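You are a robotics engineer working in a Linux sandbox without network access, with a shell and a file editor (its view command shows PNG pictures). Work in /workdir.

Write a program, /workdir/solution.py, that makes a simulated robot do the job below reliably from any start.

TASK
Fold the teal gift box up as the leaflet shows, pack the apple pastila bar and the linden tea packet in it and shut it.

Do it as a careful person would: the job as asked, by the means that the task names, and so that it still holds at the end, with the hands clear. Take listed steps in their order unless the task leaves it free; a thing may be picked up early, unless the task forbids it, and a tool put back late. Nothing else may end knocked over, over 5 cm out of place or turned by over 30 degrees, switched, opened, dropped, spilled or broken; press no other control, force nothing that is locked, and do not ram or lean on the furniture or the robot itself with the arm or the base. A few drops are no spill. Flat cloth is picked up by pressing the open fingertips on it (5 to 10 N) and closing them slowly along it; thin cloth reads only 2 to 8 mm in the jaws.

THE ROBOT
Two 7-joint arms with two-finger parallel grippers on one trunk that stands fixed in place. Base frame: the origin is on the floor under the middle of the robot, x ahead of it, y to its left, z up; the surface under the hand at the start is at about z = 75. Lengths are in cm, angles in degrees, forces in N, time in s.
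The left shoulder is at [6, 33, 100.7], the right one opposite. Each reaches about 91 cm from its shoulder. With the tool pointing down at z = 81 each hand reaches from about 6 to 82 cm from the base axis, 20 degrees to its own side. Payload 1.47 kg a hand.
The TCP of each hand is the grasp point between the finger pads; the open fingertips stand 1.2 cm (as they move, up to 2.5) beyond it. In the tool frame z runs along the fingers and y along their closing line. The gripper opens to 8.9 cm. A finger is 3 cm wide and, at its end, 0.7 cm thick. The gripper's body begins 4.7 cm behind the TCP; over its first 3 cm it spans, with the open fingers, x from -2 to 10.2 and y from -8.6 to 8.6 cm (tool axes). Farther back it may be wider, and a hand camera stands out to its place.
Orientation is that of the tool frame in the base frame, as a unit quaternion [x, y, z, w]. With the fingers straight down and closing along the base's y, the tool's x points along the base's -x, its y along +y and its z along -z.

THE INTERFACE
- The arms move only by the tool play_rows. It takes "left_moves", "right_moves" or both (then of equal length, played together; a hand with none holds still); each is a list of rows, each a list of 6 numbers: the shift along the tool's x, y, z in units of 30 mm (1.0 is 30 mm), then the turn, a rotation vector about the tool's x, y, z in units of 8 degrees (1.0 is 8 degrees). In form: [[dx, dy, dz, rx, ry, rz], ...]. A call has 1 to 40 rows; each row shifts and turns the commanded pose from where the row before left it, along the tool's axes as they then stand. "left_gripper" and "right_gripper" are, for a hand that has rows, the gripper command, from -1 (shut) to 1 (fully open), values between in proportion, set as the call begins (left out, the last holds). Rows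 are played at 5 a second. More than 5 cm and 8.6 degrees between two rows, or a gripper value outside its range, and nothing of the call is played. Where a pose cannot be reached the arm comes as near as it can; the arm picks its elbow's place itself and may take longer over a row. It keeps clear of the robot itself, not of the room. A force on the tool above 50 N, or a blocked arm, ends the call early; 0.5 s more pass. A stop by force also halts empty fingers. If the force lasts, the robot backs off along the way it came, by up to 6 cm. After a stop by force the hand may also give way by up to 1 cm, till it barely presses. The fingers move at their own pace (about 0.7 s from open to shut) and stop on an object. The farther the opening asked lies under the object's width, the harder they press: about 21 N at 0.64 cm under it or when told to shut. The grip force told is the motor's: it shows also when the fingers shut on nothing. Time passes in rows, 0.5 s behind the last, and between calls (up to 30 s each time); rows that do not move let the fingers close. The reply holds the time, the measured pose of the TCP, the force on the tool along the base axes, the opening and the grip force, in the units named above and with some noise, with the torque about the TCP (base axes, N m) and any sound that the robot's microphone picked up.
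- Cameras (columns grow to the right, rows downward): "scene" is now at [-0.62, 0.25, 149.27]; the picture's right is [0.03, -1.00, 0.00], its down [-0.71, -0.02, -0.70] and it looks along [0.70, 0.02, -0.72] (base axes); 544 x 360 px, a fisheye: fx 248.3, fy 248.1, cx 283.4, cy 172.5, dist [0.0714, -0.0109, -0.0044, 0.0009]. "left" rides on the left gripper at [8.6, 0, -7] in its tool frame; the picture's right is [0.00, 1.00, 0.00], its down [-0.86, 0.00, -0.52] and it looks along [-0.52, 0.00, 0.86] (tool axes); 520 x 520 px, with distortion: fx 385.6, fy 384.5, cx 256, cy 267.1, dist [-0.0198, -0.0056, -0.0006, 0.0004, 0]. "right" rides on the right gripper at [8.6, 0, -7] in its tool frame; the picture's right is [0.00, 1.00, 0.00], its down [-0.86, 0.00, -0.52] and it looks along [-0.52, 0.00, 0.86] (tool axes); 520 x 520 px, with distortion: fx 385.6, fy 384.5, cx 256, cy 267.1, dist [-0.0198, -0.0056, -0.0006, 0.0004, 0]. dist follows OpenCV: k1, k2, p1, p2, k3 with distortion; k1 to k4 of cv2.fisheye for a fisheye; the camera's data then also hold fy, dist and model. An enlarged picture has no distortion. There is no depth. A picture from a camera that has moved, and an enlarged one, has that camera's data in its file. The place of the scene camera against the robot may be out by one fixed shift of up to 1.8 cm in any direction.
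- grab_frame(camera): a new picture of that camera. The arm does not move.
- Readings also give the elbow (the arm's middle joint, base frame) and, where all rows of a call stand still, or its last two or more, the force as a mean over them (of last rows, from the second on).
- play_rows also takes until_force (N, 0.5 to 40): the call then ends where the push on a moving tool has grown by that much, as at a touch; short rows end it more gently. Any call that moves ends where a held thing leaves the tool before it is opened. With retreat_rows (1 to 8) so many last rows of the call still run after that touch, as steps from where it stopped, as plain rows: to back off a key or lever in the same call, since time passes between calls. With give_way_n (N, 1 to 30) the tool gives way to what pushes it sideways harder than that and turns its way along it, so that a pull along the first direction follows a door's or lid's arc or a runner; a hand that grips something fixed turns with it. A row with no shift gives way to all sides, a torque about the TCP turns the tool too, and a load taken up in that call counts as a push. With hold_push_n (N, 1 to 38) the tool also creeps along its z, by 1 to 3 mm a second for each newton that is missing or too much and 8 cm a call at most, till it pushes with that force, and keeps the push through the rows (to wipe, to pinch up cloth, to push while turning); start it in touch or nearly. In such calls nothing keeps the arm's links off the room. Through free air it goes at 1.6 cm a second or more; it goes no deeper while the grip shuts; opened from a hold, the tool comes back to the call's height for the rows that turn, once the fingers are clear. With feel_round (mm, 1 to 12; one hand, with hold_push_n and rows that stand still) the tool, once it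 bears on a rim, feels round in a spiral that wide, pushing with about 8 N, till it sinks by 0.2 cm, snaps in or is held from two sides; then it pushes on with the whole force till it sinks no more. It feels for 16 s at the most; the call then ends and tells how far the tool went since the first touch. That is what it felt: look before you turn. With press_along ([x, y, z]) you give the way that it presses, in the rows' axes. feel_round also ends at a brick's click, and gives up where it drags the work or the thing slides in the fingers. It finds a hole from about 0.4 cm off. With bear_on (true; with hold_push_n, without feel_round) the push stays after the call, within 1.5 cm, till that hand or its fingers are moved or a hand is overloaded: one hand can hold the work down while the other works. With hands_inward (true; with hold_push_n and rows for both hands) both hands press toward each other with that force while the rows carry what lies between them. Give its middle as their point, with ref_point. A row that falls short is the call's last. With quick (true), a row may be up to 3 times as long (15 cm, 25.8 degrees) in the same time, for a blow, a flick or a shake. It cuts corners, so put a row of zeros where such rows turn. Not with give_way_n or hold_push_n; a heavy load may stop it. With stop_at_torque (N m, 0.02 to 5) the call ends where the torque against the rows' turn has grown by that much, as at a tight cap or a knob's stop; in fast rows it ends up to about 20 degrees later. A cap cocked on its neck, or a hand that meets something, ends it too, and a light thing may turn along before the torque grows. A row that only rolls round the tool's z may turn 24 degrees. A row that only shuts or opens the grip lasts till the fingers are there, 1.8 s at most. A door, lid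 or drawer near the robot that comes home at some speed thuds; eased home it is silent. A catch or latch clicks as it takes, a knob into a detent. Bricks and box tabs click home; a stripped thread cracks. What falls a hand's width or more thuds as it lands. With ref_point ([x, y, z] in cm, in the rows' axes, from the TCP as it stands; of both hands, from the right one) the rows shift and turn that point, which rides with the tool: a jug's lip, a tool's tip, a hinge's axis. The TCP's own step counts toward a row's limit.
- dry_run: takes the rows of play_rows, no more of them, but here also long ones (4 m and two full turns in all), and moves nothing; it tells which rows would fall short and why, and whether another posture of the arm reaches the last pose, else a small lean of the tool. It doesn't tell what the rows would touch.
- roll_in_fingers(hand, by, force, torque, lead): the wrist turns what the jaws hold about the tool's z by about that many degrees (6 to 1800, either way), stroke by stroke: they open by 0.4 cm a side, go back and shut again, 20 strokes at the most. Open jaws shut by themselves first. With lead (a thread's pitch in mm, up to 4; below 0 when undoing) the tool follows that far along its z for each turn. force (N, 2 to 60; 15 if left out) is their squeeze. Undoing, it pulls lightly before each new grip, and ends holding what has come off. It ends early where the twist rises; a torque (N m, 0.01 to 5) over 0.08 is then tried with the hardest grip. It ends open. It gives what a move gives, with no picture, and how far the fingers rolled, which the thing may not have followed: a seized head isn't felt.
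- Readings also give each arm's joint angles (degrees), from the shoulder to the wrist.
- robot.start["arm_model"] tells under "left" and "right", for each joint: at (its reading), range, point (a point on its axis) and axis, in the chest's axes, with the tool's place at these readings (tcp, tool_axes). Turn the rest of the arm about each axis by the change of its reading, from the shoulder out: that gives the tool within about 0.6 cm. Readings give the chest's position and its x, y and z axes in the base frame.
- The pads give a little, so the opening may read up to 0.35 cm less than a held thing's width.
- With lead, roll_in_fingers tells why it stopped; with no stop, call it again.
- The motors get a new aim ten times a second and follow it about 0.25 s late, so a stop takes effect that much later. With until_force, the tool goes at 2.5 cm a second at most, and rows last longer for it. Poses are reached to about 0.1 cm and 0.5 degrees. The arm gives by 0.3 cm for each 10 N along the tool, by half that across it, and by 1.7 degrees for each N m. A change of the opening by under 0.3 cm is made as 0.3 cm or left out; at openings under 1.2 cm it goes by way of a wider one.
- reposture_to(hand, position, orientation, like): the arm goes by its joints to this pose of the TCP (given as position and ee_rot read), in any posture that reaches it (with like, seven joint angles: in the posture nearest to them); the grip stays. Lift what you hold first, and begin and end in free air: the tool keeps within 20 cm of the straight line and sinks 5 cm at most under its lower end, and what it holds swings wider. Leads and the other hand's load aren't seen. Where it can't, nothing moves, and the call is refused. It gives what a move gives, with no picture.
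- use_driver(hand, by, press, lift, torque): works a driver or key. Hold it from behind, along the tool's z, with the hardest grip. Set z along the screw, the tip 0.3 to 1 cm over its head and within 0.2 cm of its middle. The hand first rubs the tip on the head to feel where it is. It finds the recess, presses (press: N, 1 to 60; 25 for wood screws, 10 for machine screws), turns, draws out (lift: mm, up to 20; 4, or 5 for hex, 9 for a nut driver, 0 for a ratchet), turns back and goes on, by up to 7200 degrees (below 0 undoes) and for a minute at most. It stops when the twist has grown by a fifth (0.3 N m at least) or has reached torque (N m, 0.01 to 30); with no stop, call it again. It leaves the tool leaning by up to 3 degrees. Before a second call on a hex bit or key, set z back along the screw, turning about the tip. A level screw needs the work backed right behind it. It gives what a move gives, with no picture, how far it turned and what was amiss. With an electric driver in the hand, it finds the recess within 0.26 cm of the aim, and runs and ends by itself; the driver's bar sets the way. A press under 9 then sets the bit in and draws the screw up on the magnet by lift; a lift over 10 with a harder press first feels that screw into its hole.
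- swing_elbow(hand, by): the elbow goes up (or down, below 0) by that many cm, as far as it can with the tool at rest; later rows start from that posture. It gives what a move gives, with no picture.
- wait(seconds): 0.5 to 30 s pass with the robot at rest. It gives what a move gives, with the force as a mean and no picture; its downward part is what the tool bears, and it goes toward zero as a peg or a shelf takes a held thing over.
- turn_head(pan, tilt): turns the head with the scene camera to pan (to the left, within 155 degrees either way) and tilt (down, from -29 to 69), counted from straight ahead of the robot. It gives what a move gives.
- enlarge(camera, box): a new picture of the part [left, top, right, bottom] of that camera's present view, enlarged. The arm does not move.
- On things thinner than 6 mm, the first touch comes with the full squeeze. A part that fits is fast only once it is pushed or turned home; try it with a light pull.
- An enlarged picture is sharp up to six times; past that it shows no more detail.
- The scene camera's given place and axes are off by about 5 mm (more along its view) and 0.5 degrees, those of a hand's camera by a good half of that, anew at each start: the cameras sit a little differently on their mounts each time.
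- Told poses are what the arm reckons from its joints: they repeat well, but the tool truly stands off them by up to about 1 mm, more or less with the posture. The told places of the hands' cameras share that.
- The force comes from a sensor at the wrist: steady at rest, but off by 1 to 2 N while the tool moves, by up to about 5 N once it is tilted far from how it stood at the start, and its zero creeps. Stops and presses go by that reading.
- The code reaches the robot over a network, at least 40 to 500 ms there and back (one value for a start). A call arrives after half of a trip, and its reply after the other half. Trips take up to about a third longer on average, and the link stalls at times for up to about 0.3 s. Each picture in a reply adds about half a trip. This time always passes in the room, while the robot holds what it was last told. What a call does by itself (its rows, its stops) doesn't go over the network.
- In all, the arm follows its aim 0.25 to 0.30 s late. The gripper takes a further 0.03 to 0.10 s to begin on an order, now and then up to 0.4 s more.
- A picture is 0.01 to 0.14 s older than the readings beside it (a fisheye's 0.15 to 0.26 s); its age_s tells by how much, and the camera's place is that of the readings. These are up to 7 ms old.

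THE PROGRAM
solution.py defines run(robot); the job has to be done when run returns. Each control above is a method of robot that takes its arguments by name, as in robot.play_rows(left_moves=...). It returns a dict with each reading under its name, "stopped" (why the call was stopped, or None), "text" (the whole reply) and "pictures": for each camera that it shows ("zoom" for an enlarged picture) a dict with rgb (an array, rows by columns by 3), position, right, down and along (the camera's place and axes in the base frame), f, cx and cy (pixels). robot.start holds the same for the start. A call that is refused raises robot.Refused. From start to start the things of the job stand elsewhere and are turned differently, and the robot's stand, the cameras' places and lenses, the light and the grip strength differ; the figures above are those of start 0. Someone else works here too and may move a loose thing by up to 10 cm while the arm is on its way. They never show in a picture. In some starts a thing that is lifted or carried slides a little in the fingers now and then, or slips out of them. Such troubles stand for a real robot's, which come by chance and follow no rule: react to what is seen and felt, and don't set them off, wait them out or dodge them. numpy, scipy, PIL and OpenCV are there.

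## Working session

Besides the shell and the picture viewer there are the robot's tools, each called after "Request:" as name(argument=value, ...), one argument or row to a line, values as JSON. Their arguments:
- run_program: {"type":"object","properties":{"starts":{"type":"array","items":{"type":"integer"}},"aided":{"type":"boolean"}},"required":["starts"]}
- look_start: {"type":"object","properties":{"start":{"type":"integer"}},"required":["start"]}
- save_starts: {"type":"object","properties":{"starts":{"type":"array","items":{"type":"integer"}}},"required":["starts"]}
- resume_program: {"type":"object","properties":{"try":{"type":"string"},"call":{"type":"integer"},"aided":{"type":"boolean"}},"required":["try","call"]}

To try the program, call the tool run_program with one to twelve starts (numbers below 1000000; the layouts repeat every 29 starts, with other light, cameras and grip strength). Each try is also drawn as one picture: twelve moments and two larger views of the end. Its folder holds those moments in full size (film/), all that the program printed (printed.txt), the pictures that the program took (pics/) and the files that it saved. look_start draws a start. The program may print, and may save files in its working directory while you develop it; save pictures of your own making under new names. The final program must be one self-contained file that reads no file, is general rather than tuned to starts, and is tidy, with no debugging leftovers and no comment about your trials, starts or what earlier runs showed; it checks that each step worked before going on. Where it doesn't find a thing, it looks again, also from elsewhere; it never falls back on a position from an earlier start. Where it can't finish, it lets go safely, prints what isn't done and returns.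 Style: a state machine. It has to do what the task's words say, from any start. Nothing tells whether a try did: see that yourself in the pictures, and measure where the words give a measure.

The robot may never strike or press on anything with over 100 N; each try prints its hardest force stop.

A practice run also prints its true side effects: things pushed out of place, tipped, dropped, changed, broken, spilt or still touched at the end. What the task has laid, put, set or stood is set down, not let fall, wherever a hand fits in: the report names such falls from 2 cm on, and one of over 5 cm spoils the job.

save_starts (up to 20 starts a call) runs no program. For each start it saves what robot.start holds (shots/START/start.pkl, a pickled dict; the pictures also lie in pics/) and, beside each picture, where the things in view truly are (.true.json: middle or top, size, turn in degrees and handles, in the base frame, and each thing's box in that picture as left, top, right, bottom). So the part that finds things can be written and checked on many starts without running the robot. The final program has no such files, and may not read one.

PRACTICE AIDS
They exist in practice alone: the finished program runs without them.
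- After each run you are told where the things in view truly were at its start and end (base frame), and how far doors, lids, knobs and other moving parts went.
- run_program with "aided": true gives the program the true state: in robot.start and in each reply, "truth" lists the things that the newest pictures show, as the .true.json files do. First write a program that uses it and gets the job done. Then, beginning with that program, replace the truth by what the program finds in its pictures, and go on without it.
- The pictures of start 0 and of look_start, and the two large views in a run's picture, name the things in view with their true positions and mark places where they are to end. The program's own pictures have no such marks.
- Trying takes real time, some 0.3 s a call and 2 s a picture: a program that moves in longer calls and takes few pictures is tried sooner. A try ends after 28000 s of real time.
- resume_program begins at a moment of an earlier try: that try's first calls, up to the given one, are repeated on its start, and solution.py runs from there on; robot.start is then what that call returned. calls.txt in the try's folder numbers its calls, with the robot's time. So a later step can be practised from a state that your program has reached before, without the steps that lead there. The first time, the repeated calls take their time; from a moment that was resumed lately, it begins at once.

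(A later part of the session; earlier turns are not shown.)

Request:
run_program(
  starts=[92,94,107,114,87,88,89,64,66,67,68,71],
  aided=false,
)

```text
start 92: the program ran to its end; ended at 707 s after 344 calls; force stops 0; side effects: none; picture: runs/122_start92/film.png
truly, at the start (base frame, cm): teal gift box middle [49.0, -1.4, 75.1], turned -69.0 degrees; apple pastila bar middle [53.2, 32.0, 75.9], turned -88.0 degrees; teal gift box inside top [49.4, -1.3, 75.3], turned -69.0 degrees; linden tea packet middle [51.8, -35.9, 75.9], turned 99.0 degrees; teal gift box left inner wall middle [42.1, 16.2, 75.1], turned to 0.0 degrees (shut 90.0, open 0.0); teal gift box right front ear middle [45.1, -14.6, 75.1], turned to -0.0 degrees (shut 90.0, open 0.0); teal gift box left wall top middle [43.3, 13.0, 75.1], turned to 0.0 degrees (shut 90.0, open 0.0); teal gift box left outer wall middle [44.6, 9.8, 75.1], turned to -0.0 degrees (shut 90.0, open 0.0); teal gift box right outer wall middle [53.4, -12.6, 75.1], turned to -0.0 degrees (shut 90.0, open 0.0); teal gift box right wall top middle [54.7, -15.8, 75.1], turned to 0.0 degrees (shut 90.0, open 0.0); teal gift box right inner wall middle [55.9, -19.0, 75.1], turned to 0.0 degrees (shut 90.0, open 0.0); teal gift box left back ear middle [52.9, 11.8, 75.1], turned to 0.0 degrees (shut 90.0, open 0.0); teal gift box front wall middle [41.1, -4.5, 75.1], turned to 0.0 degrees (shut 90.0, open 0.0); teal gift box left front ear middle [37.2, 5.7, 75.1], turned to -0.0 degrees (shut 90.0, open 0.0); teal gift box left lid wing middle [61.1, 14.1, 75.1], turned to 0.0 degrees (shut 90.0, open 0.0); teal gift box right back ear middle [60.8, -8.4, 75.1], turned to 0.0 degrees (shut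 90.0, open 0.0)
truly, at the end (base frame, cm): teal gift box middle [51.5, -0.5, 75.1], turned 87.0 degrees; apple pastila bar middle [51.5, -0.3, 78.0], turned 88.0 degrees; teal gift box inside top [51.1, -0.4, 75.3], turned 87.0 degrees; linden tea packet middle [51.2, -0.4, 76.2], turned 178.0 degrees; scrap tray middle [48.5, 64.5, 76.4], turned -90.0 degrees
truly, parts that move: teal gift box left inner wall turns from 90 (shut) to 0 (open) degrees: 0 at the start, 0 to 109.9 on the way, 86.2 at the end; teal gift box right front ear turns from 90 (shut) to 0 (open) degrees: -0 at the start, -34.4 to 155.5 on the way, 89.5 at the end; teal gift box left wall top turns from 90 (shut) to 0 (open) degrees: 0 at the start, 0 to 98.7 on the way, 93.1 at the end; teal gift box left outer wall turns from 90 (shut) to 0 (open) degrees: -0 at the start, -0 to 90.4 on the way, 89.6 at the end; teal gift box right outer wall turns from 90 (shut) to 0 (open) degrees: -0 at the start, -0 to 90.4 on the way, 89.6 at the end; teal gift box right wall top turns from 90 (shut) to 0 (open) degrees: 0 at the start, 0 to 99 on the way, 93.2 at the end; teal gift box right inner wall turns from 90 (shut) to 0 (open) degrees: 0 at the start, 0 to 109.8 on the way, 86.1 at the end; teal gift box left back ear turns from 90 (shut) to 0 (open) degrees: 0 at the start, -16.4 to 154.4 on the way, 89.5 at the end
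The box is folded, packed and shut.

start 94: the program ran to its end; ended at 771 s after 368 calls; force stops 0; side effects: none; picture: runs/122_start94/film.png
truly, at the start (base frame, cm): teal gift box middle [56.1, -5.5, 75.1], turned -53.0 degrees; apple pastila bar middle [56.4, 34.9, 75.9], turned -159.0 degrees; teal gift box inside top [56.4, -5.3, 75.3], turned -53.0 degrees; linden tea packet middle [59.4, -29.3, 75.9], turned -152.0 degrees; teal gift box left inner wall middle [44.7, 9.5, 75.1], turned to 0.0 degrees (shut 90.0, open 0.0); teal gift box left wall top middle [46.7, 6.8, 75.1], turned to 0.0 degrees (shut 90.0, open 0.0); teal gift box left outer wall middle [48.8, 4.0, 75.1], turned to -0.0 degrees (shut 90.0, open 0.0); teal gift box front wall middle [49.3, -10.7, 75.1], turned to 0.0 degrees (shut 90.0, open 0.0); teal gift box left front ear middle [42.8, -2.0, 75.1], turned to -0.0 degrees (shut 90.0, open 0.0); teal gift box right front ear middle [56.0, -19.3, 75.1], turned to -0.0 degrees (shut 90.0, open 0.0); teal gift box left back ear middle [56.2, 8.2, 75.1], turned to 0.0 degrees (shut 90.0, open 0.0); teal gift box right outer wall middle [63.4, -15.1, 75.1], turned to -0.0 degrees (shut 90.0, open 0.0); teal gift box right wall top middle [65.5, -17.9, 75.1], turned to 0.0 degrees (shut 90.0, open 0.0); teal gift box left lid wing middle [63.6, 12.7, 75.1], turned to 0.0 degrees (shut 90.0, open 0.0); teal gift box right inner wall middle [67.6, -20.6, 75.1], turned to 0.0 degrees (shut 90.0, open 0.0); teal gift box back wall middle [62.9, -0.4, 75.1], turned to -0.0 degrees (shut 90.0, open 0.0)
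truly, at the end (base frame, cm): teal gift box middle [50.7, 0.4, 75.1], turned 89.0 degrees; apple pastila bar middle [50.5, 0.5, 78.0], turned -91.0 degrees; teal gift box inside top [50.3, 0.4, 75.3], turned 89.0 degrees; linden tea packet middle [50.3, 0.4, 76.2], turned 180.0 degrees; scrap tray middle [53.5, 69.5, 76.4], turned -90.0 degrees
truly, parts that move: teal gift box left inner wall turns from 90 (shut) to 0 (open) degrees: 0 at the start, 0 to 109.4 on the way, 86.3 at the end; teal gift box left wall top turns from 90 (shut) to 0 (open) degrees: 0 at the start, 0 to 99.1 on the way, 93.1 at the end; teal gift box left outer wall turns from 90 (shut) to 0 (open) degrees: -0 at the start, -0 to 90.4 on the way, 89.6 at the end; teal gift box front wall turns from 90 (shut) to 0 (open) degrees: 0 at the start, 0 to 149.3 on the way, 89.2 at the end; teal gift box left front ear turns from 90 (shut) to 0 (open) degrees: -0 at the start, -30.9 to 155.3 on the way, 89.5 at the end; teal gift box right front ear turns from 90 (shut) to 0 (open) degrees: -0 at the start, -30.9 to 159.6 on the way, 89.5 at the end; teal gift box left back ear turns from 90 (shut) to 0 (open) degrees: 0 at the start, -14.3 to 153.9 on the way, 89.5 at the end; teal gift box right outer wall turns from 90 (shut) to 0 (open) degrees: -0 at the start, -0 to 90.4 on the way, 89.6 at the end
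Trouble in packing the tea and the bar: the load slipped out of the fingers.
Trouble in packing the tea and the bar: a finger met something beside the apple pastila bar.
The box is folded, packed and shut.

start 107: the program ran to its end; ended at 695 s after 342 calls; force stops 0; side effects: none; picture: runs/122_start107/film.png
truly, at the start (base frame, cm): teal gift box middle [53.0, -4.6, 75.1], turned -23.0 degrees; apple pastila bar middle [57.8, 32.5, 75.9], turned 8.0 degrees; teal gift box inside top [53.2, -4.2, 75.3], turned -23.0 degrees; linden tea packet middle [52.7, -27.6, 75.9], turned 111.0 degrees; teal gift box left lid wing middle [50.5, 15.0, 75.1], turned to 0.0 degrees (shut 90.0, open 0.0); teal gift box left back ear middle [46.3, 7.4, 75.1], turned to 0.0 degrees (shut 90.0, open 0.0); teal gift box front wall middle [49.7, -12.4, 75.1], turned to 0.0 degrees (shut 90.0, open 0.0); teal gift box left front ear middle [39.7, -8.0, 75.1], turned to -0.0 degrees (shut 90.0, open 0.0); teal gift box left wall top middle [38.8, 1.5, 75.1], turned to -0.0 degrees (shut 90.0, open 0.0); teal gift box left inner wall middle [35.6, 2.8, 75.1], turned to -0.0 degrees (shut 90.0, open 0.0); teal gift box left outer wall middle [42.0, 0.1, 75.1], turned to -0.0 degrees (shut 90.0, open 0.0); teal gift box lid middle [59.7, 11.0, 75.1], turned to -0.0 degrees (shut 90.0, open 0.0); teal gift box back wall middle [56.4, 3.3, 75.1], turned to -0.0 degrees (shut 90.0, open 0.0); teal gift box right front ear middle [59.7, -16.6, 75.1], turned to -0.0 degrees (shut 90.0, open 0.0); teal gift box tuck flap middle [62.8, 18.4, 75.1], turned to -0.0 degrees (shut 90.0, open 0.0); teal gift box right lid wing middle [68.9, 7.1, 75.1], turned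 to 0.0 degrees (shut 90.0, open 0.0)
truly, at the end (base frame, cm): teal gift box middle [52.1, -0.3, 75.1], turned 88.0 degrees; apple pastila bar middle [52.0, -0.3, 78.0], turned 88.0 degrees; teal gift box inside top [51.7, -0.3, 75.3], turned 88.0 degrees; linden tea packet middle [51.7, -0.3, 76.2], turned 178.0 degrees; scrap tray middle [53.5, 69.5, 76.4], turned -90.0 degrees
truly, parts that move: teal gift box left lid wing turns from 90 (shut) to 0 (open) degrees: 0 at the start, 0 to 172 on the way, 103.3 at the end; teal gift box left back ear turns from 90 (shut) to 0 (open) degrees: 0 at the start, -16.2 to 154.7 on the way, 89.5 at the end; teal gift box front wall turns from 90 (shut) to 0 (open) degrees: 0 at the start, 0 to 149.4 on the way, 89.2 at the end; teal gift box left front ear turns from 90 (shut) to 0 (open) degrees: -0 at the start, -31.4 to 157.5 on the way, 89.5 at the end; teal gift box left wall top turns from 90 (shut) to 0 (open) degrees: -0 at the start, -0 to 98.1 on the way, 93.1 at the end; teal gift box left inner wall turns from 90 (shut) to 0 (open) degrees: -0 at the start, -0 to 109.4 on the way, 86.3 at the end; teal gift box left outer wall turns from 90 (shut) to 0 (open) degrees: -0 at the start, -0 to 90.4 on the way, 89.6 at the end; teal gift box lid turns from 90 (shut) to 0 (open) degrees: -0 at the start, -57.4 to 91.3 on the way, 91.3 at the end
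The box is folded, packed and shut.

start 114: the program ran to its end; ended at 733 s after 336 calls; force stops 0; side effects: none; picture: runs/122_start114/film.png
truly, at the start (base frame, cm): teal gift box middle [53.0, -8.0, 75.1], turned -76.0 degrees; apple pastila bar middle [63.1, 27.8, 75.9], turned 127.0 degrees; teal gift box inside top [53.3, -7.9, 75.3], turned -76.0 degrees; linden tea packet middle [58.9, -42.9, 75.9], turned 94.0 degrees; teal gift box left inner wall middle [48.5, 10.4, 75.1], turned to 0.0 degrees (shut 90.0, open 0.0); teal gift box left wall top middle [49.3, 7.1, 75.1], turned to 0.0 degrees (shut 90.0, open 0.0); teal gift box left outer wall middle [50.1, 3.7, 75.1], turned to -0.0 degrees (shut 90.0, open 0.0); teal gift box left front ear middle [42.2, 0.6, 75.1], turned to -0.0 degrees (shut 90.0, open 0.0); teal gift box left back ear middle [58.6, 4.5, 75.1], turned to 0.0 degrees (shut 90.0, open 0.0); teal gift box right front ear middle [47.3, -20.5, 75.1], turned to -0.0 degrees (shut 90.0, open 0.0); teal gift box right inner wall middle [57.4, -26.4, 75.1], turned to 0.0 degrees (shut 90.0, open 0.0); teal gift box right wall top middle [56.6, -23.1, 75.1], turned to 0.0 degrees (shut 90.0, open 0.0); teal gift box right outer wall middle [55.8, -19.7, 75.1], turned to -0.0 degrees (shut 90.0, open 0.0); teal gift box front wall middle [44.7, -10.0, 75.1], turned to 0.0 degrees (shut 90.0, open 0.0); teal gift box back wall middle [61.3, -6.0, 75.1], turned to -0.0 degrees (shut 90.0, open 0.0); teal gift box left lid wing middle [67.1, 5.7, 75.1], turned to 0.0 degrees (shut 90.0, open 0.0)
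truly, at the end (base frame, cm): teal gift box middle [52.6, -0.5, 75.1], turned 88.0 degrees; apple pastila bar middle [52.5, -0.4, 78.0], turned -92.0 degrees; teal gift box inside top [52.2, -0.5, 75.3], turned 88.0 degrees; linden tea packet middle [52.3, -0.5, 76.2], turned 178.0 degrees; scrap tray middle [58.5, 59.5, 76.4], turned -90.0 degrees
truly, parts that move: teal gift box left inner wall turns from 90 (shut) to 0 (open) degrees: 0 at the start, 0 to 110 on the way, 86.3 at the end; teal gift box left wall top turns from 90 (shut) to 0 (open) degrees: 0 at the start, 0 to 98.1 on the way, 93 at the end; teal gift box left outer wall turns from 90 (shut) to 0 (open) degrees: -0 at the start, -0 to 90.5 on the way, 89.6 at the end; teal gift box left front ear turns from 90 (shut) to 0 (open) degrees: -0 at the start, -31 to 156.8 on the way, 89.5 at the end; teal gift box left back ear turns from 90 (shut) to 0 (open) degrees: 0 at the start, -14.8 to 153.9 on the way, 89.5 at the end; teal gift box right front ear turns from 90 (shut) to 0 (open) degrees: -0 at the start, -31 to 153.4 on the way, 89.5 at the end; teal gift box right inner wall turns from 90 (shut) to 0 (open) degrees: 0 at the start, 0 to 99.4 on the way, 86.2 at the end; teal gift box right wall top turns from 90 (shut) to 0 (open) degrees: 0 at the start, 0 to 98.9 on the way, 93.1 at the end
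The box is folded, packed and shut.

start 87: the program ran to its end; ended at 689 s after 347 calls; force stops 0; side effects: none; picture: runs/122_start87/film.png
truly, at the start (base frame, cm): teal gift box middle [55.8, 19.1, 75.1], turned -66.0 degrees; apple pastila bar middle [56.8, 49.9, 75.9], turned -148.0 degrees; teal gift box inside top [56.1, 19.2, 75.3], turned -66.0 degrees; linden tea packet middle [55.0, -18.5, 75.9], turned -65.0 degrees; teal gift box left inner wall middle [48.0, 36.3, 75.1], turned to 0.0 degrees (shut 90.0, open 0.0); teal gift box left wall top middle [49.4, 33.2, 75.1], turned to 0.0 degrees (shut 90.0, open 0.0); teal gift box right front ear middle [52.5, 5.7, 75.1], turned to -0.0 degrees (shut 90.0, open 0.0); teal gift box left outer wall middle [50.9, 30.0, 75.1], turned to -0.0 degrees (shut 90.0, open 0.0); teal gift box left back ear middle [59.0, 32.4, 75.1], turned to 0.0 degrees (shut 90.0, open 0.0); teal gift box left front ear middle [43.6, 25.5, 75.1], turned to -0.0 degrees (shut 90.0, open 0.0); teal gift box front wall middle [48.0, 15.6, 75.1], turned to 0.0 degrees (shut 90.0, open 0.0); teal gift box left lid wing middle [67.1, 35.1, 75.1], turned to 0.0 degrees (shut 90.0, open 0.0); teal gift box right wall top middle [62.1, 4.9, 75.1], turned to 0.0 degrees (shut 90.0, open 0.0); teal gift box right outer wall middle [60.7, 8.1, 75.1], turned to -0.0 degrees (shut 90.0, open 0.0); teal gift box right inner wall middle [63.5, 1.8, 75.1], turned to 0.0 degrees (shut 90.0, open 0.0); teal gift box back wall middle [63.6, 22.6, 75.1], turned to -0.0 degrees (shut 90.0, open 0.0)
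truly, at the end (base frame, cm): teal gift box middle [51.9, 0.4, 75.1], turned 89.0 degrees; apple pastila bar middle [52.0, 0.5, 78.0], turned -91.0 degrees; teal gift box inside top [51.5, 0.4, 75.3], turned 89.0 degrees; linden tea packet middle [51.5, 0.5, 76.2], turned -1.0 degrees
truly, parts that move: teal gift box left inner wall turns from 90 (shut) to 0 (open) degrees: 0 at the start, 0 to 108.4 on the way, 86.2 at the end; teal gift box left wall top turns from 90 (shut) to 0 (open) degrees: 0 at the start, 0 to 98.1 on the way, 93.2 at the end; teal gift box right front ear turns from 90 (shut) to 0 (open) degrees: -0 at the start, -27.8 to 157.6 on the way, 89.5 at the end; teal gift box left outer wall turns from 90 (shut) to 0 (open) degrees: -0 at the start, -0.1 to 90.4 on the way, 89.6 at the end; teal gift box left back ear turns from 90 (shut) to 0 (open) degrees: 0 at the start, -13.9 to 156.2 on the way, 89.5 at the end; teal gift box left front ear turns from 90 (shut) to 0 (open) degrees: -0 at the start, -27.8 to 157.6 on the way, 89.5 at the end; teal gift box front wall turns from 90 (shut) to 0 (open) degrees: 0 at the start, 0 to 148.5 on the way, 89.2 at the end; teal gift box left lid wing turns from 90 (shut) to 0 (open) degrees: 0 at the start, 0 to 172 on the way, 103.3 at the end
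Trouble in packing the tea and the bar: the load slipped out of the fingers.
The box is folded, packed and shut.

start 88: the program ran to its end; ended at 737 s after 338 calls; force stops 0; side effects: none; picture: runs/122_start88/film.png
truly, at the start (base frame, cm): teal gift box middle [52.2, -4.0, 75.1], turned -26.0 degrees; apple pastila bar middle [49.9, 31.5, 75.9], turned 104.0 degrees; teal gift box inside top [52.3, -3.7, 75.3], turned -26.0 degrees; linden tea packet middle [49.6, -37.7, 75.9], turned -48.0 degrees; teal gift box left back ear middle [46.0, 8.3, 75.1], turned to 0.0 degrees (shut 90.0, open 0.0); teal gift box left lid wing middle [50.5, 15.6, 75.1], turned to 0.0 degrees (shut 90.0, open 0.0); teal gift box front wall middle [48.5, -11.7, 75.1], turned to 0.0 degrees (shut 90.0, open 0.0); teal gift box left wall top middle [38.2, 2.7, 75.1], turned to 0.0 degrees (shut 90.0, open 0.0); teal gift box left outer wall middle [41.4, 1.2, 75.1], turned to -0.0 degrees (shut 90.0, open 0.0); teal gift box left inner wall middle [35.1, 4.2, 75.1], turned to 0.0 degrees (shut 90.0, open 0.0); teal gift box left front ear middle [38.7, -6.9, 75.1], turned to -0.0 degrees (shut 90.0, open 0.0); teal gift box back wall middle [55.9, 3.7, 75.1], turned to -0.0 degrees (shut 90.0, open 0.0); teal gift box lid middle [59.5, 11.2, 75.1], turned to -0.0 degrees (shut 90.0, open 0.0); teal gift box right front ear middle [58.3, -16.3, 75.1], turned to -0.0 degrees (shut 90.0, open 0.0); teal gift box tuck flap middle [63.0, 18.4, 75.1], turned to -0.0 degrees (shut 90.0, open 0.0); teal gift box right outer wall middle [63.0, -9.3, 75.1], turned to -0.0 degrees (shut 90.0, open 0.0)
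truly, at the end (base frame, cm): teal gift box middle [51.6, 0.2, 75.1], turned 86.0 degrees; apple pastila bar middle [51.3, 0.2, 78.0], turned -95.0 degrees; teal gift box inside top [51.2, 0.2, 75.3], turned 86.0 degrees; linden tea packet middle [50.8, 0.3, 76.2], turned -4.0 degrees; scrap tray middle [48.5, 64.5, 76.4], turned -90.0 degrees
truly, parts that move: teal gift box left back ear turns from 90 (shut) to 0 (open) degrees: 0 at the start, -17.2 to 155.4 on the way, 89.5 at the end; teal gift box left lid wing turns from 90 (shut) to 0 (open) degrees: 0 at the start, -0.2 to 172 on the way, 103.3 at the end; teal gift box front wall turns from 90 (shut) to 0 (open) degrees: 0 at the start, 0 to 148.8 on the way, 89.2 at the end; teal gift box left wall top turns from 90 (shut) to 0 (open) degrees: 0 at the start, 0 to 99.1 on the way, 93.1 at the end; teal gift box left outer wall turns from 90 (shut) to 0 (open) degrees: -0 at the start, -0 to 90.4 on the way, 89.6 at the end; teal gift box left inner wall turns from 90 (shut) to 0 (open) degrees: 0 at the start, 0 to 108.7 on the way, 86.3 at the end; teal gift box left front ear turns from 90 (shut) to 0 (open) degrees: -0 at the start, -28.6 to 156.6 on the way, 89.5 at the end; teal gift box back wall turns from 90 (shut) to 0 (open) degrees: -0 at the start, -0.2 to 142.6 on the way, 91.2 at the end
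The box is folded, packed and shut.

start 89: the program ran to its end; ended at 694 s after 353 calls; force stops 0; side effects: none; picture: runs/122_start89/film.png
truly, at the start (base frame, cm): teal gift box middle [60.7, -0.2, 75.1], turned -158.0 degrees; apple pastila bar middle [58.5, 39.1, 75.9], turned -4.0 degrees; teal gift box inside top [60.9, -0.6, 75.3], turned -158.0 degrees; linden tea packet middle [60.8, -31.4, 75.9], turned -19.0 degrees; teal gift box right front ear middle [47.4, 3.4, 75.1], turned to -0.0 degrees (shut 90.0, open 0.0); teal gift box front wall middle [57.5, 7.7, 75.1], turned to 0.0 degrees (shut 90.0, open 0.0); teal gift box right outer wall middle [49.6, -4.8, 75.1], turned to -0.0 degrees (shut 90.0, open 0.0); teal gift box right wall top middle [46.4, -6.1, 75.1], turned to 0.0 degrees (shut 90.0, open 0.0); teal gift box right inner wall middle [43.2, -7.4, 75.1], turned to 0.0 degrees (shut 90.0, open 0.0); teal gift box left front ear middle [67.6, 11.7, 75.1], turned to -0.0 degrees (shut 90.0, open 0.0); teal gift box right back ear middle [53.9, -12.1, 75.1], turned to 0.0 degrees (shut 90.0, open 0.0); teal gift box left outer wall middle [71.8, 4.4, 75.1], turned to -0.0 degrees (shut 90.0, open 0.0); teal gift box back wall middle [64.0, -8.1, 75.1], turned to -0.0 degrees (shut 90.0, open 0.0); teal gift box left wall top middle [75.0, 5.7, 75.1], turned to 0.0 degrees (shut 90.0, open 0.0)
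truly, at the end (base frame, cm): teal gift box middle [50.7, 0.2, 75.1], turned 91.0 degrees; apple pastila bar middle [50.3, 0.3, 78.0], turned 91.0 degrees; teal gift box inside top [50.3, 0.2, 75.3], turned 91.0 degrees; linden tea packet middle [50.1, 0.4, 76.2], turned 1.0 degrees; scrap tray middle [58.5, 69.5, 76.4], turned -90.0 degrees
truly, parts that move: teal gift box right front ear turns from 90 (shut) to 0 (open) degrees: -0 at the start, -34.2 to 151.4 on the way, 89.5 at the end; teal gift box front wall turns from 90 (shut) to 0 (open) degrees: 0 at the start, 0 to 150 on the way, 89.2 at the end; teal gift box right outer wall turns from 90 (shut) to 0 (open) degrees: -0 at the start, -0.3 to 90.4 on the way, 89.6 at the end; teal gift box right wall top turns from 90 (shut) to 0 (open) degrees: 0 at the start, 0 to 98.9 on the way, 93.1 at the end; teal gift box right inner wall turns from 90 (shut) to 0 (open) degrees: 0 at the start, 0 to 108.8 on the way, 86.2 at the end; teal gift box left front ear turns from 90 (shut) to 0 (open) degrees: -0 at the start, -34.2 to 155.5 on the way, 89.5 at the end; teal gift box right back ear turns from 90 (shut) to 0 (open) degrees: 0 at the start, -14.6 to 153.6 on the way, 89.5 at the end; teal gift box left outer wall turns from 90 (shut) to 0 (open) degrees: -0 at the start, -0 to 90.4 on the way, 89.6 at the end
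Trouble in making room round the box: the load slipped out of the fingers.
The box is folded, packed and shut.

start 64: the program ran to its end; ended at 667 s after 333 calls; force stops 0; side effects: none; picture: runs/122_start64/film.png
truly, at the start (base frame, cm): teal gift box middle [54.3, -5.9, 75.1], turned -119.0 degrees; apple pastila bar middle [61.7, 33.0, 75.9], turned -53.0 degrees; teal gift box inside top [54.7, -6.1, 75.3], turned -119.0 degrees; linden tea packet middle [61.9, -34.6, 75.9], turned -3.0 degrees; teal gift box right back ear middle [56.4, -19.4, 75.1], turned to 0.0 degrees (shut 90.0, open 0.0); teal gift box right lid wing middle [64.2, -22.9, 75.1], turned to 0.0 degrees (shut 90.0, open 0.0); teal gift box right inner wall middle [45.1, -22.4, 75.1], turned to 0.0 degrees (shut 90.0, open 0.0); teal gift box right wall top middle [46.8, -19.4, 75.1], turned to 0.0 degrees (shut 90.0, open 0.0); teal gift box right outer wall middle [48.5, -16.3, 75.1], turned to -0.0 degrees (shut 90.0, open 0.0); teal gift box left front ear middle [52.2, 7.7, 75.1], turned to -0.0 degrees (shut 90.0, open 0.0); teal gift box lid middle [69.1, -14.1, 75.1], turned to -0.0 degrees (shut 90.0, open 0.0); teal gift box back wall middle [61.8, -10.0, 75.1], turned to -0.0 degrees (shut 90.0, open 0.0); teal gift box front wall middle [46.9, -1.7, 75.1], turned to 0.0 degrees (shut 90.0, open 0.0); teal gift box tuck flap middle [76.1, -18.0, 75.1], turned to -0.0 degrees (shut 90.0, open 0.0); teal gift box right front ear middle [41.7, -11.3, 75.1], turned to -0.0 degrees (shut 90.0, open 0.0); teal gift box left outer wall middle [60.1, 4.6, 75.1], turned to -0.0 degrees (shut 90.0, open 0.0)
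truly, at the end (base frame, cm): teal gift box middle [51.2, -0.2, 75.1], turned 89.0 degrees; apple pastila bar middle [51.2, -0.2, 78.0], turned 88.0 degrees; teal gift box inside top [50.8, -0.2, 75.3], turned 89.0 degrees; linden tea packet middle [50.9, -0.2, 76.2], turned -1.0 degrees; scrap tray middle [58.5, 64.5, 76.4], turned -90.0 degrees
truly, parts that move: teal gift box right back ear turns from 90 (shut) to 0 (open) degrees: 0 at the start, -11.4 to 154.6 on the way, 89.5 at the end; teal gift box right lid wing turns from 90 (shut) to 0 (open) degrees: 0 at the start, 0 to 172 on the way, 103.3 at the end; teal gift box right inner wall turns from 90 (shut) to 0 (open) degrees: 0 at the start, 0 to 108.7 on the way, 86.2 at the end; teal gift box right wall top turns from 90 (shut) to 0 (open) degrees: 0 at the start, 0 to 99.2 on the way, 93.1 at the end; teal gift box right outer wall turns from 90 (shut) to 0 (open) degrees: -0 at the start, -0 to 90.5 on the way, 89.6 at the end; teal gift box left front ear turns from 90 (shut) to 0 (open) degrees: -0 at the start, -34.4 to 155.8 on the way, 89.5 at the end; teal gift box lid turns from 90 (shut) to 0 (open) degrees: -0 at the start, -55.8 to 91.3 on the way, 91.3 at the end; teal gift box back wall turns from 90 (shut) to 0 (open) degrees: -0 at the start, -0.2 to 140.4 on the way, 91.2 at the end
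The box is folded, packed and shut.

start 66: the program ran to its end; ended at 742 s after 347 calls; force stops 0; side effects: none; picture: runs/122_start66/film.png
truly, at the start (base frame, cm): teal gift box middle [56.5, 3.2, 75.1], turned -69.0 degrees; apple pastila bar middle [63.7, 36.5, 75.9], turned -100.0 degrees; teal gift box inside top [56.9, 3.4, 75.3], turned -69.0 degrees; linden tea packet middle [60.3, -27.6, 75.9], turned -97.0 degrees; teal gift box right inner wall middle [63.2, -14.5, 75.1], turned to 0.0 degrees (shut 90.0, open 0.0); teal gift box right wall top middle [62.0, -11.3, 75.1], turned to 0.0 degrees (shut 90.0, open 0.0); teal gift box right front ear middle [52.5, -9.9, 75.1], turned to -0.0 degrees (shut 90.0, open 0.0); teal gift box right outer wall middle [60.7, -8.0, 75.1], turned to -0.0 degrees (shut 90.0, open 0.0); teal gift box right back ear middle [68.2, -4.0, 75.1], turned to 0.0 degrees (shut 90.0, open 0.0); teal gift box left inner wall middle [49.9, 20.9, 75.1], turned to 0.0 degrees (shut 90.0, open 0.0); teal gift box left wall top middle [51.1, 17.7, 75.1], turned to 0.0 degrees (shut 90.0, open 0.0); teal gift box left front ear middle [44.9, 10.5, 75.1], turned to -0.0 degrees (shut 90.0, open 0.0); teal gift box front wall middle [48.6, 0.2, 75.1], turned to 0.0 degrees (shut 90.0, open 0.0); teal gift box left outer wall middle [52.3, 14.5, 75.1], turned to -0.0 degrees (shut 90.0, open 0.0); teal gift box left back ear middle [60.6, 16.4, 75.1], turned to 0.0 degrees (shut 90.0, open 0.0); teal gift box right lid wing middle [75.9, -0.2, 75.1], turned to 0.0 degrees (shut 90.0, open 0.0)
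truly, at the end (base frame, cm): teal gift box middle [52.3, 0.1, 75.1], turned 87.0 degrees; apple pastila bar middle [52.3, 0.2, 78.0], turned -94.0 degrees; teal gift box inside top [51.9, 0.1, 75.3], turned 87.0 degrees; linden tea packet middle [51.8, 0.2, 76.2], turned 177.0 degrees; scrap tray middle [58.5, 74.5, 76.4], turned -90.0 degrees
truly, parts that move: teal gift box right inner wall turns from 90 (shut) to 0 (open) degrees: 0 at the start, 0 to 109.6 on the way, 86.1 at the end; teal gift box right wall top turns from 90 (shut) to 0 (open) degrees: 0 at the start, 0 to 98.9 on the way, 93.2 at the end; teal gift box right front ear turns from 90 (shut) to 0 (open) degrees: -0 at the start, -27 to 155.9 on the way, 89.5 at the end; teal gift box right outer wall turns from 90 (shut) to 0 (open) degrees: -0 at the start, -0 to 90.4 on the way, 89.6 at the end; teal gift box right back ear turns from 90 (shut) to 0 (open) degrees: 0 at the start, -12.1 to 153.5 on the way, 89.5 at the end; teal gift box left inner wall turns from 90 (shut) to 0 (open) degrees: 0 at the start, -0.1 to 108.7 on the way, 86.2 at the end; teal gift box left wall top turns from 90 (shut) to 0 (open) degrees: 0 at the start, -0.1 to 99.1 on the way, 93.1 at the end; teal gift box left front ear turns from 90 (shut) to 0 (open) degrees: -0 at the start, -27 to 157 on the way, 89.5 at the end
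Trouble in packing the tea and the bar: the load slipped out of the fingers.
The box is folded, packed and shut.

start 67: the program ran to its end; ended at 713 s after 344 calls; force stops 0; side effects: none; picture: runs/122_start67/film.png
truly, at the start (base frame, cm): teal gift box middle [47.7, 13.8, 75.1], turned -65.0 degrees; apple pastila bar middle [54.3, 45.5, 75.9], turned -127.0 degrees; teal gift box inside top [48.0, 14.0, 75.3], turned -65.0 degrees; linden tea packet middle [57.2, -14.4, 75.9], turned -39.0 degrees; teal gift box right front ear middle [44.7, 0.4, 75.1], turned to -0.0 degrees (shut 90.0, open 0.0); teal gift box right outer wall middle [52.8, 3.0, 75.1], turned to -0.0 degrees (shut 90.0, open 0.0); teal gift box right wall top middle [54.2, -0.2, 75.1], turned to 0.0 degrees (shut 90.0, open 0.0); teal gift box right inner wall middle [55.7, -3.3, 75.1], turned to 0.0 degrees (shut 90.0, open 0.0); teal gift box left inner wall middle [39.7, 31.0, 75.1], turned to 0.0 degrees (shut 90.0, open 0.0); teal gift box left wall top middle [41.1, 27.9, 75.1], turned to 0.0 degrees (shut 90.0, open 0.0); teal gift box front wall middle [39.9, 10.2, 75.1], turned to 0.0 degrees (shut 90.0, open 0.0); teal gift box left outer wall middle [42.6, 24.7, 75.1], turned to -0.0 degrees (shut 90.0, open 0.0); teal gift box right back ear middle [59.9, 7.6, 75.1], turned to 0.0 degrees (shut 90.0, open 0.0); teal gift box left back ear middle [50.7, 27.3, 75.1], turned to 0.0 degrees (shut 90.0, open 0.0); teal gift box left front ear middle [35.4, 20.1, 75.1], turned to -0.0 degrees (shut 90.0, open 0.0); teal gift box back wall middle [55.4, 17.5, 75.1], turned to -0.0 degrees (shut 90.0, open 0.0)
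truly, at the end (base frame, cm): teal gift box middle [52.6, -0.2, 75.1], turned 89.0 degrees; apple pastila bar middle [52.6, -0.1, 78.0], turned -91.0 degrees; teal gift box inside top [52.2, -0.2, 75.3], turned 89.0 degrees; linden tea packet middle [52.8, -0.1, 76.2], turned -1.0 degrees
truly, parts that move: teal gift box right front ear turns from 90 (shut) to 0 (open) degrees: -0 at the start, -31.7 to 156.9 on the way, 89.5 at the end; teal gift box right outer wall turns from 90 (shut) to 0 (open) degrees: -0 at the start, -0 to 90.4 on the way, 89.6 at the end; teal gift box right wall top turns from 90 (shut) to 0 (open) degrees: 0 at the start, 0 to 99 on the way, 93.2 at the end; teal gift box right inner wall turns from 90 (shut) to 0 (open) degrees: 0 at the start, 0 to 109.2 on the way, 86.1 at the end; teal gift box left inner wall turns from 90 (shut) to 0 (open) degrees: 0 at the start, 0 to 108.8 on the way, 86.2 at the end; teal gift box left wall top turns from 90 (shut) to 0 (open) degrees: 0 at the start, 0 to 99.3 on the way, 93.1 at the end; teal gift box front wall turns from 90 (shut) to 0 (open) degrees: 0 at the start, 0 to 149.5 on the way, 89.2 at the end; teal gift box left outer wall turns from 90 (shut) to 0 (open) degrees: -0 at the start, -0 to 90.4 on the way, 89.6 at the end
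Trouble in packing the tea and the bar: the load slipped out of the fingers.
The box is folded, packed and shut.

start 68: the program ran to its end; ended at 689 s after 345 calls; force stops 0; side effects: none; picture: runs/122_start68/film.png
truly, at the start (base frame, cm): teal gift box middle [51.2, 9.8, 75.1], turned -113.0 degrees; apple pastila bar middle [53.2, 35.8, 75.9], turned 60.0 degrees; teal gift box inside top [51.5, 9.6, 75.3], turned -113.0 degrees; linden tea packet middle [55.6, -24.9, 75.9], turned 138.0 degrees; teal gift box right inner wall middle [43.9, -7.7, 75.1], turned to 0.0 degrees (shut 90.0, open 0.0); teal gift box right wall top middle [45.2, -4.5, 75.1], turned to 0.0 degrees (shut 90.0, open 0.0); teal gift box left front ear middle [47.6, 23.0, 75.1], turned to -0.0 degrees (shut 90.0, open 0.0); teal gift box right outer wall middle [46.6, -1.3, 75.1], turned to -0.0 degrees (shut 90.0, open 0.0); teal gift box right back ear middle [54.8, -3.5, 75.1], turned to 0.0 degrees (shut 90.0, open 0.0); teal gift box left inner wall middle [58.4, 27.2, 75.1], turned to 0.0 degrees (shut 90.0, open 0.0); teal gift box left wall top middle [57.1, 24.1, 75.1], turned to 0.0 degrees (shut 90.0, open 0.0); teal gift box left outer wall middle [55.8, 20.8, 75.1], turned to -0.0 degrees (shut 90.0, open 0.0); teal gift box right front ear middle [39.2, 2.9, 75.1], turned to -0.0 degrees (shut 90.0, open 0.0); teal gift box front wall middle [43.3, 13.0, 75.1], turned to 0.0 degrees (shut 90.0, open 0.0); teal gift box right lid wing middle [63.0, -6.0, 75.1], turned to 0.0 degrees (shut 90.0, open 0.0); teal gift box left back ear middle [63.1, 16.6, 75.1], turned to 0.0 degrees (shut 90.0, open 0.0)
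truly, at the end (base frame, cm): teal gift box middle [52.3, -0.3, 75.1], turned 91.0 degrees; apple pastila bar middle [52.5, -0.2, 78.0], turned 91.0 degrees; teal gift box inside top [51.9, -0.3, 75.3], turned 91.0 degrees; linden tea packet middle [52.0, -0.3, 76.2], turned -179.0 degrees; scrap tray middle [53.5, 74.5, 76.4], turned -90.0 degrees
truly, parts that move: teal gift box right inner wall turns from 90 (shut) to 0 (open) degrees: 0 at the start, -0.1 to 108.3 on the way, 86.2 at the end; teal gift box right wall top turns from 90 (shut) to 0 (open) degrees: 0 at the start, -0.1 to 98.4 on the way, 93.1 at the end; teal gift box left front ear turns from 90 (shut) to 0 (open) degrees: -0 at the start, -31.8 to 155.5 on the way, 89.5 at the end; teal gift box right outer wall turns from 90 (shut) to 0 (open) degrees: -0 at the start, -0 to 90.4 on the way, 89.6 at the end; teal gift box right back ear turns from 90 (shut) to 0 (open) degrees: 0 at the start, -14 to 153.7 on the way, 89.5 at the end; teal gift box left inner wall turns from 90 (shut) to 0 (open) degrees: 0 at the start, 0 to 109.8 on the way, 86.2 at the end; teal gift box left wall top turns from 90 (shut) to 0 (open) degrees: 0 at the start, 0 to 99 on the way, 93.1 at the end; teal gift box left outer wall turns from 90 (shut) to 0 (open) degrees: -0 at the start, -0 to 90.4 on the way, 89.6 at the end
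The box is folded, packed and shut.

start 71: the program ran to its end; ended at 709 s after 343 calls; force stops 0; side effects: none; picture: runs/122_start71/film.png
truly, at the start (base frame, cm): teal gift box middle [61.0, -5.5, 75.1], turned -58.0 degrees; apple pastila bar middle [63.1, 34.0, 75.9], turned 134.0 degrees; teal gift box inside top [61.4, -5.3, 75.3], turned -58.0 degrees; linden tea packet middle [63.0, -35.9, 75.9], turned -132.0 degrees; teal gift box right front ear middle [59.6, -19.1, 75.1], turned to -0.0 degrees (shut 90.0, open 0.0); teal gift box front wall middle [53.8, -9.9, 75.1], turned to 0.0 degrees (shut 90.0, open 0.0); teal gift box right wall top middle [69.2, -18.6, 75.1], turned to 0.0 degrees (shut 90.0, open 0.0); teal gift box right outer wall middle [67.4, -15.7, 75.1], turned to -0.0 degrees (shut 90.0, open 0.0); teal gift box right inner wall middle [71.0, -21.5, 75.1], turned to 0.0 degrees (shut 90.0, open 0.0); scrap tray middle [63.5, 64.5, 76.4], turned -90.0 degrees; teal gift box left front ear middle [48.2, -0.6, 75.1], turned to -0.0 degrees (shut 90.0, open 0.0); teal gift box right back ear middle [73.9, -10.3, 75.1], turned to 0.0 degrees (shut 90.0, open 0.0); teal gift box back wall middle [68.3, -1.0, 75.1], turned to -0.0 degrees (shut 90.0, open 0.0); teal gift box left outer wall middle [54.7, 4.7, 75.1], turned to -0.0 degrees (shut 90.0, open 0.0)
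truly, at the end (base frame, cm): teal gift box middle [55.7, 0.5, 75.1], turned 91.0 degrees; apple pastila bar middle [55.5, 0.5, 78.0], turned -89.0 degrees; teal gift box inside top [55.3, 0.5, 75.3], turned 91.0 degrees; linden tea packet middle [55.2, 0.7, 76.2], turned -178.0 degrees; scrap tray middle [63.5, 64.5, 76.4], turned -90.0 degrees
truly, parts that move: teal gift box right front ear turns from 90 (shut) to 0 (open) degrees: -0 at the start, -34 to 156.7 on the way, 89.5 at the end; teal gift box front wall turns from 90 (shut) to 0 (open) degrees: 0 at the start, 0 to 150 on the way, 89.2 at the end; teal gift box right wall top turns from 90 (shut) to 0 (open) degrees: 0 at the start, 0 to 99.1 on the way, 93 at the end; teal gift box right outer wall turns from 90 (shut) to 0 (open) degrees: -0 at the start, -0 to 90.4 on the way, 89.6 at the end; teal gift box right inner wall turns from 90 (shut) to 0 (open) degrees: 0 at the start, 0 to 109.9 on the way, 86.3 at the end; teal gift box left front ear turns from 90 (shut) to 0 (open) degrees: -0 at the start, -34 to 153.6 on the way, 89.5 at the end; teal gift box right back ear turns from 90 (shut) to 0 (open) degrees: 0 at the start, -10.7 to 154.6 on the way, 89.5 at the end; teal gift box back wall turns from 90 (shut) to 0 (open) degrees: -0 at the start, -0.1 to 140.1 on the way, 91.2 at the end
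The box is folded, packed and shut.
```

```bash
cd /workdir && cp solution.py dev/solution_122.py && rm -rf dev/src_122 && cp -r src dev/src_122 && python3 - <<'E'
import glob
from PIL import Image, ImageDraw
ims=[]
for s in (92,94,107,114,87,88,89,64,66,67,68,71):
    f=sorted(glob.glob(f'runs/122_start{s}/pics/*zoom*.png'))[-1]
    im=Image.open(f).convert('RGB'); w,h=im.size
    im=im.crop((int(w*.25),int(h*.32),int(w*.75),int(h*.72))).resize((400,320),Image.LANCZOS); ImageDraw.Draw(im).text((5,5),str(s),fill='yellow'); ims.append(im)
M=Image.new('RGB',(1600,960))
for k,i in enumerate(ims): M.paste(i,(400*(k%4),320*(k//4)))
M.save('pics/m.png')
E
for s in 94 87 66 67 89; do echo $s; ls runs/122_start$s/pics | grep png | tr '\n' ' ' | sed 's/.png//g'; echo; done
```

```text
94
000_left 000_right 000_scene 005_scene 006_zoom 007_zoom 010_right 012_right 015_right 017_zoom 018_scene 019_zoom 020_zoom 021_scene 023_right 036_zoom 037_scene 039_left 052_zoom 055_zoom 058_zoom 081_zoom 093_zoom 095_zoom 103_zoom 106_zoom 110_zoom 114_zoom 128_zoom 141_zoom 144_zoom 147_zoom 154_zoom 156_zoom 161_zoom 178_zoom 180_zoom 184_zoom 201_zoom 205_zoom 208_zoom 241_zoom 244_zoom 247_zoom 276_zoom 277_zoom 278_zoom 280_right 287_zoom 290_right 295_right 297_zoom 298_zoom 300_zoom 302_left 312_zoom 313_zoom 314_zoom 316_left 324_zoom 325_zoom 326_zoom 328_left 334_zoom 337_left 339_zoom 345_left 348_zoom 349_zoom 351_zoom 355_zoom 370_zoom 385_zoom 409_zoom 416_zoom 
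87
000_left 000_right 000_scene 005_scene 006_zoom 007_zoom 009_left 012_left 014_left 017_zoom 018_scene 019_zoom 020_zoom 021_scene 023_right 036_zoom 037_scene 038_zoom 040_zoom 044_zoom 066_zoom 079_zoom 081_zoom 089_zoom 092_zoom 097_zoom 100_zoom 114_zoom 128_zoom 130_zoom 133_zoom 142_zoom 144_zoom 148_zoom 166_zoom 168_zoom 172_zoom 189_zoom 192_zoom 196_zoom 229_zoom 232_zoom 235_zoom 263_zoom 264_zoom 265_zoom 268_right 274_zoom 277_right 283_right 285_zoom 286_zoom 287_zoom 289_left 301_zoom 302_zoom 303_zoom 305_left 311_zoom 314_left 316_zoom 322_left 325_zoom 326_zoom 328_zoom 332_zoom 347_zoom 362_zoom 387_zoom 393_zoom 
66
000_left 000_right 000_scene 005_scene 006_zoom 007_zoom 010_left 012_left 015_left 017_zoom 018_scene 019_zoom 020_zoom 021_scene 023_right 040_zoom 041_scene 042_zoom 044_zoom 048_zoom 072_zoom 084_zoom 087_zoom 094_zoom 097_zoom 101_zoom 105_zoom 119_zoom 132_zoom 135_zoom 138_zoom 145_zoom 147_zoom 152_zoom 169_zoom 171_zoom 176_zoom 193_zoom 196_zoom 199_zoom 232_zoom 235_zoom 239_zoom 267_zoom 268_zoom 269_zoom 271_right 277_zoom 280_right 286_right 288_zoom 289_zoom 290_zoom 292_left 302_zoom 303_zoom 304_zoom 306_left 312_zoom 316_left 318_zoom 323_left 326_zoom 327_zoom 329_zoom 334_zoom 348_zoom 363_zoom 388_zoom 394_zoom 
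67
000_left 000_right 000_scene 005_scene 006_zoom 007_zoom 009_left 012_left 014_left 017_zoom 018_scene 019_zoom 020_zoom 021_scene 023_right 037_zoom 038_scene 039_zoom 041_zoom 045_zoom 066_zoom 078_zoom 080_zoom 089_zoom 091_zoom 096_zoom 100_zoom 114_zoom 128_zoom 130_zoom 133_zoom 142_zoom 144_zoom 148_zoom 166_zoom 168_zoom 172_zoom 190_zoom 193_zoom 196_zoom 229_zoom 232_zoom 236_zoom 265_zoom 266_zoom 267_zoom 269_right 275_zoom 278_right 284_right 286_zoom 287_zoom 288_zoom 290_left 300_zoom 301_zoom 302_zoom 304_left 310_zoom 313_left 316_zoom 321_left 324_zoom 325_zoom 327_zoom 332_zoom 346_zoom 361_zoom 386_zoom 392_zoom 
89
000_left 000_right 000_scene 005_scene 006_zoom 007_zoom 009_right 012_right 014_right 017_zoom 018_scene 019_zoom 020_zoom 021_scene 023_right 036_zoom 037_scene 039_left 052_zoom 053_zoom 054_scene 055_zoom 056_scene 057_zoom 058_scene 059_zoom 060_scene 061_zoom 063_zoom 067_zoom 089_zoom 103_zoom 105_zoom 112_zoom 115_zoom 119_zoom 123_zoom 137_zoom 151_zoom 153_zoom 156_zoom 162_zoom 164_zoom 169_zoom 186_zoom 188_zoom 192_zoom 209_zoom 213_zoom 216_zoom 249_zoom 252_zoom 255_zoom 284_zoom 285_zoom 286_zoom 288_right 295_zoom 298_right 303_right 305_zoom 306_zoom 307_zoom 310_left 316_zoom 319_left 321_zoom 327_left 330_zoom 331_zoom 333_zoom 337_zoom 352_zoom 367_zoom 393_zoom 399_zoom 
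```

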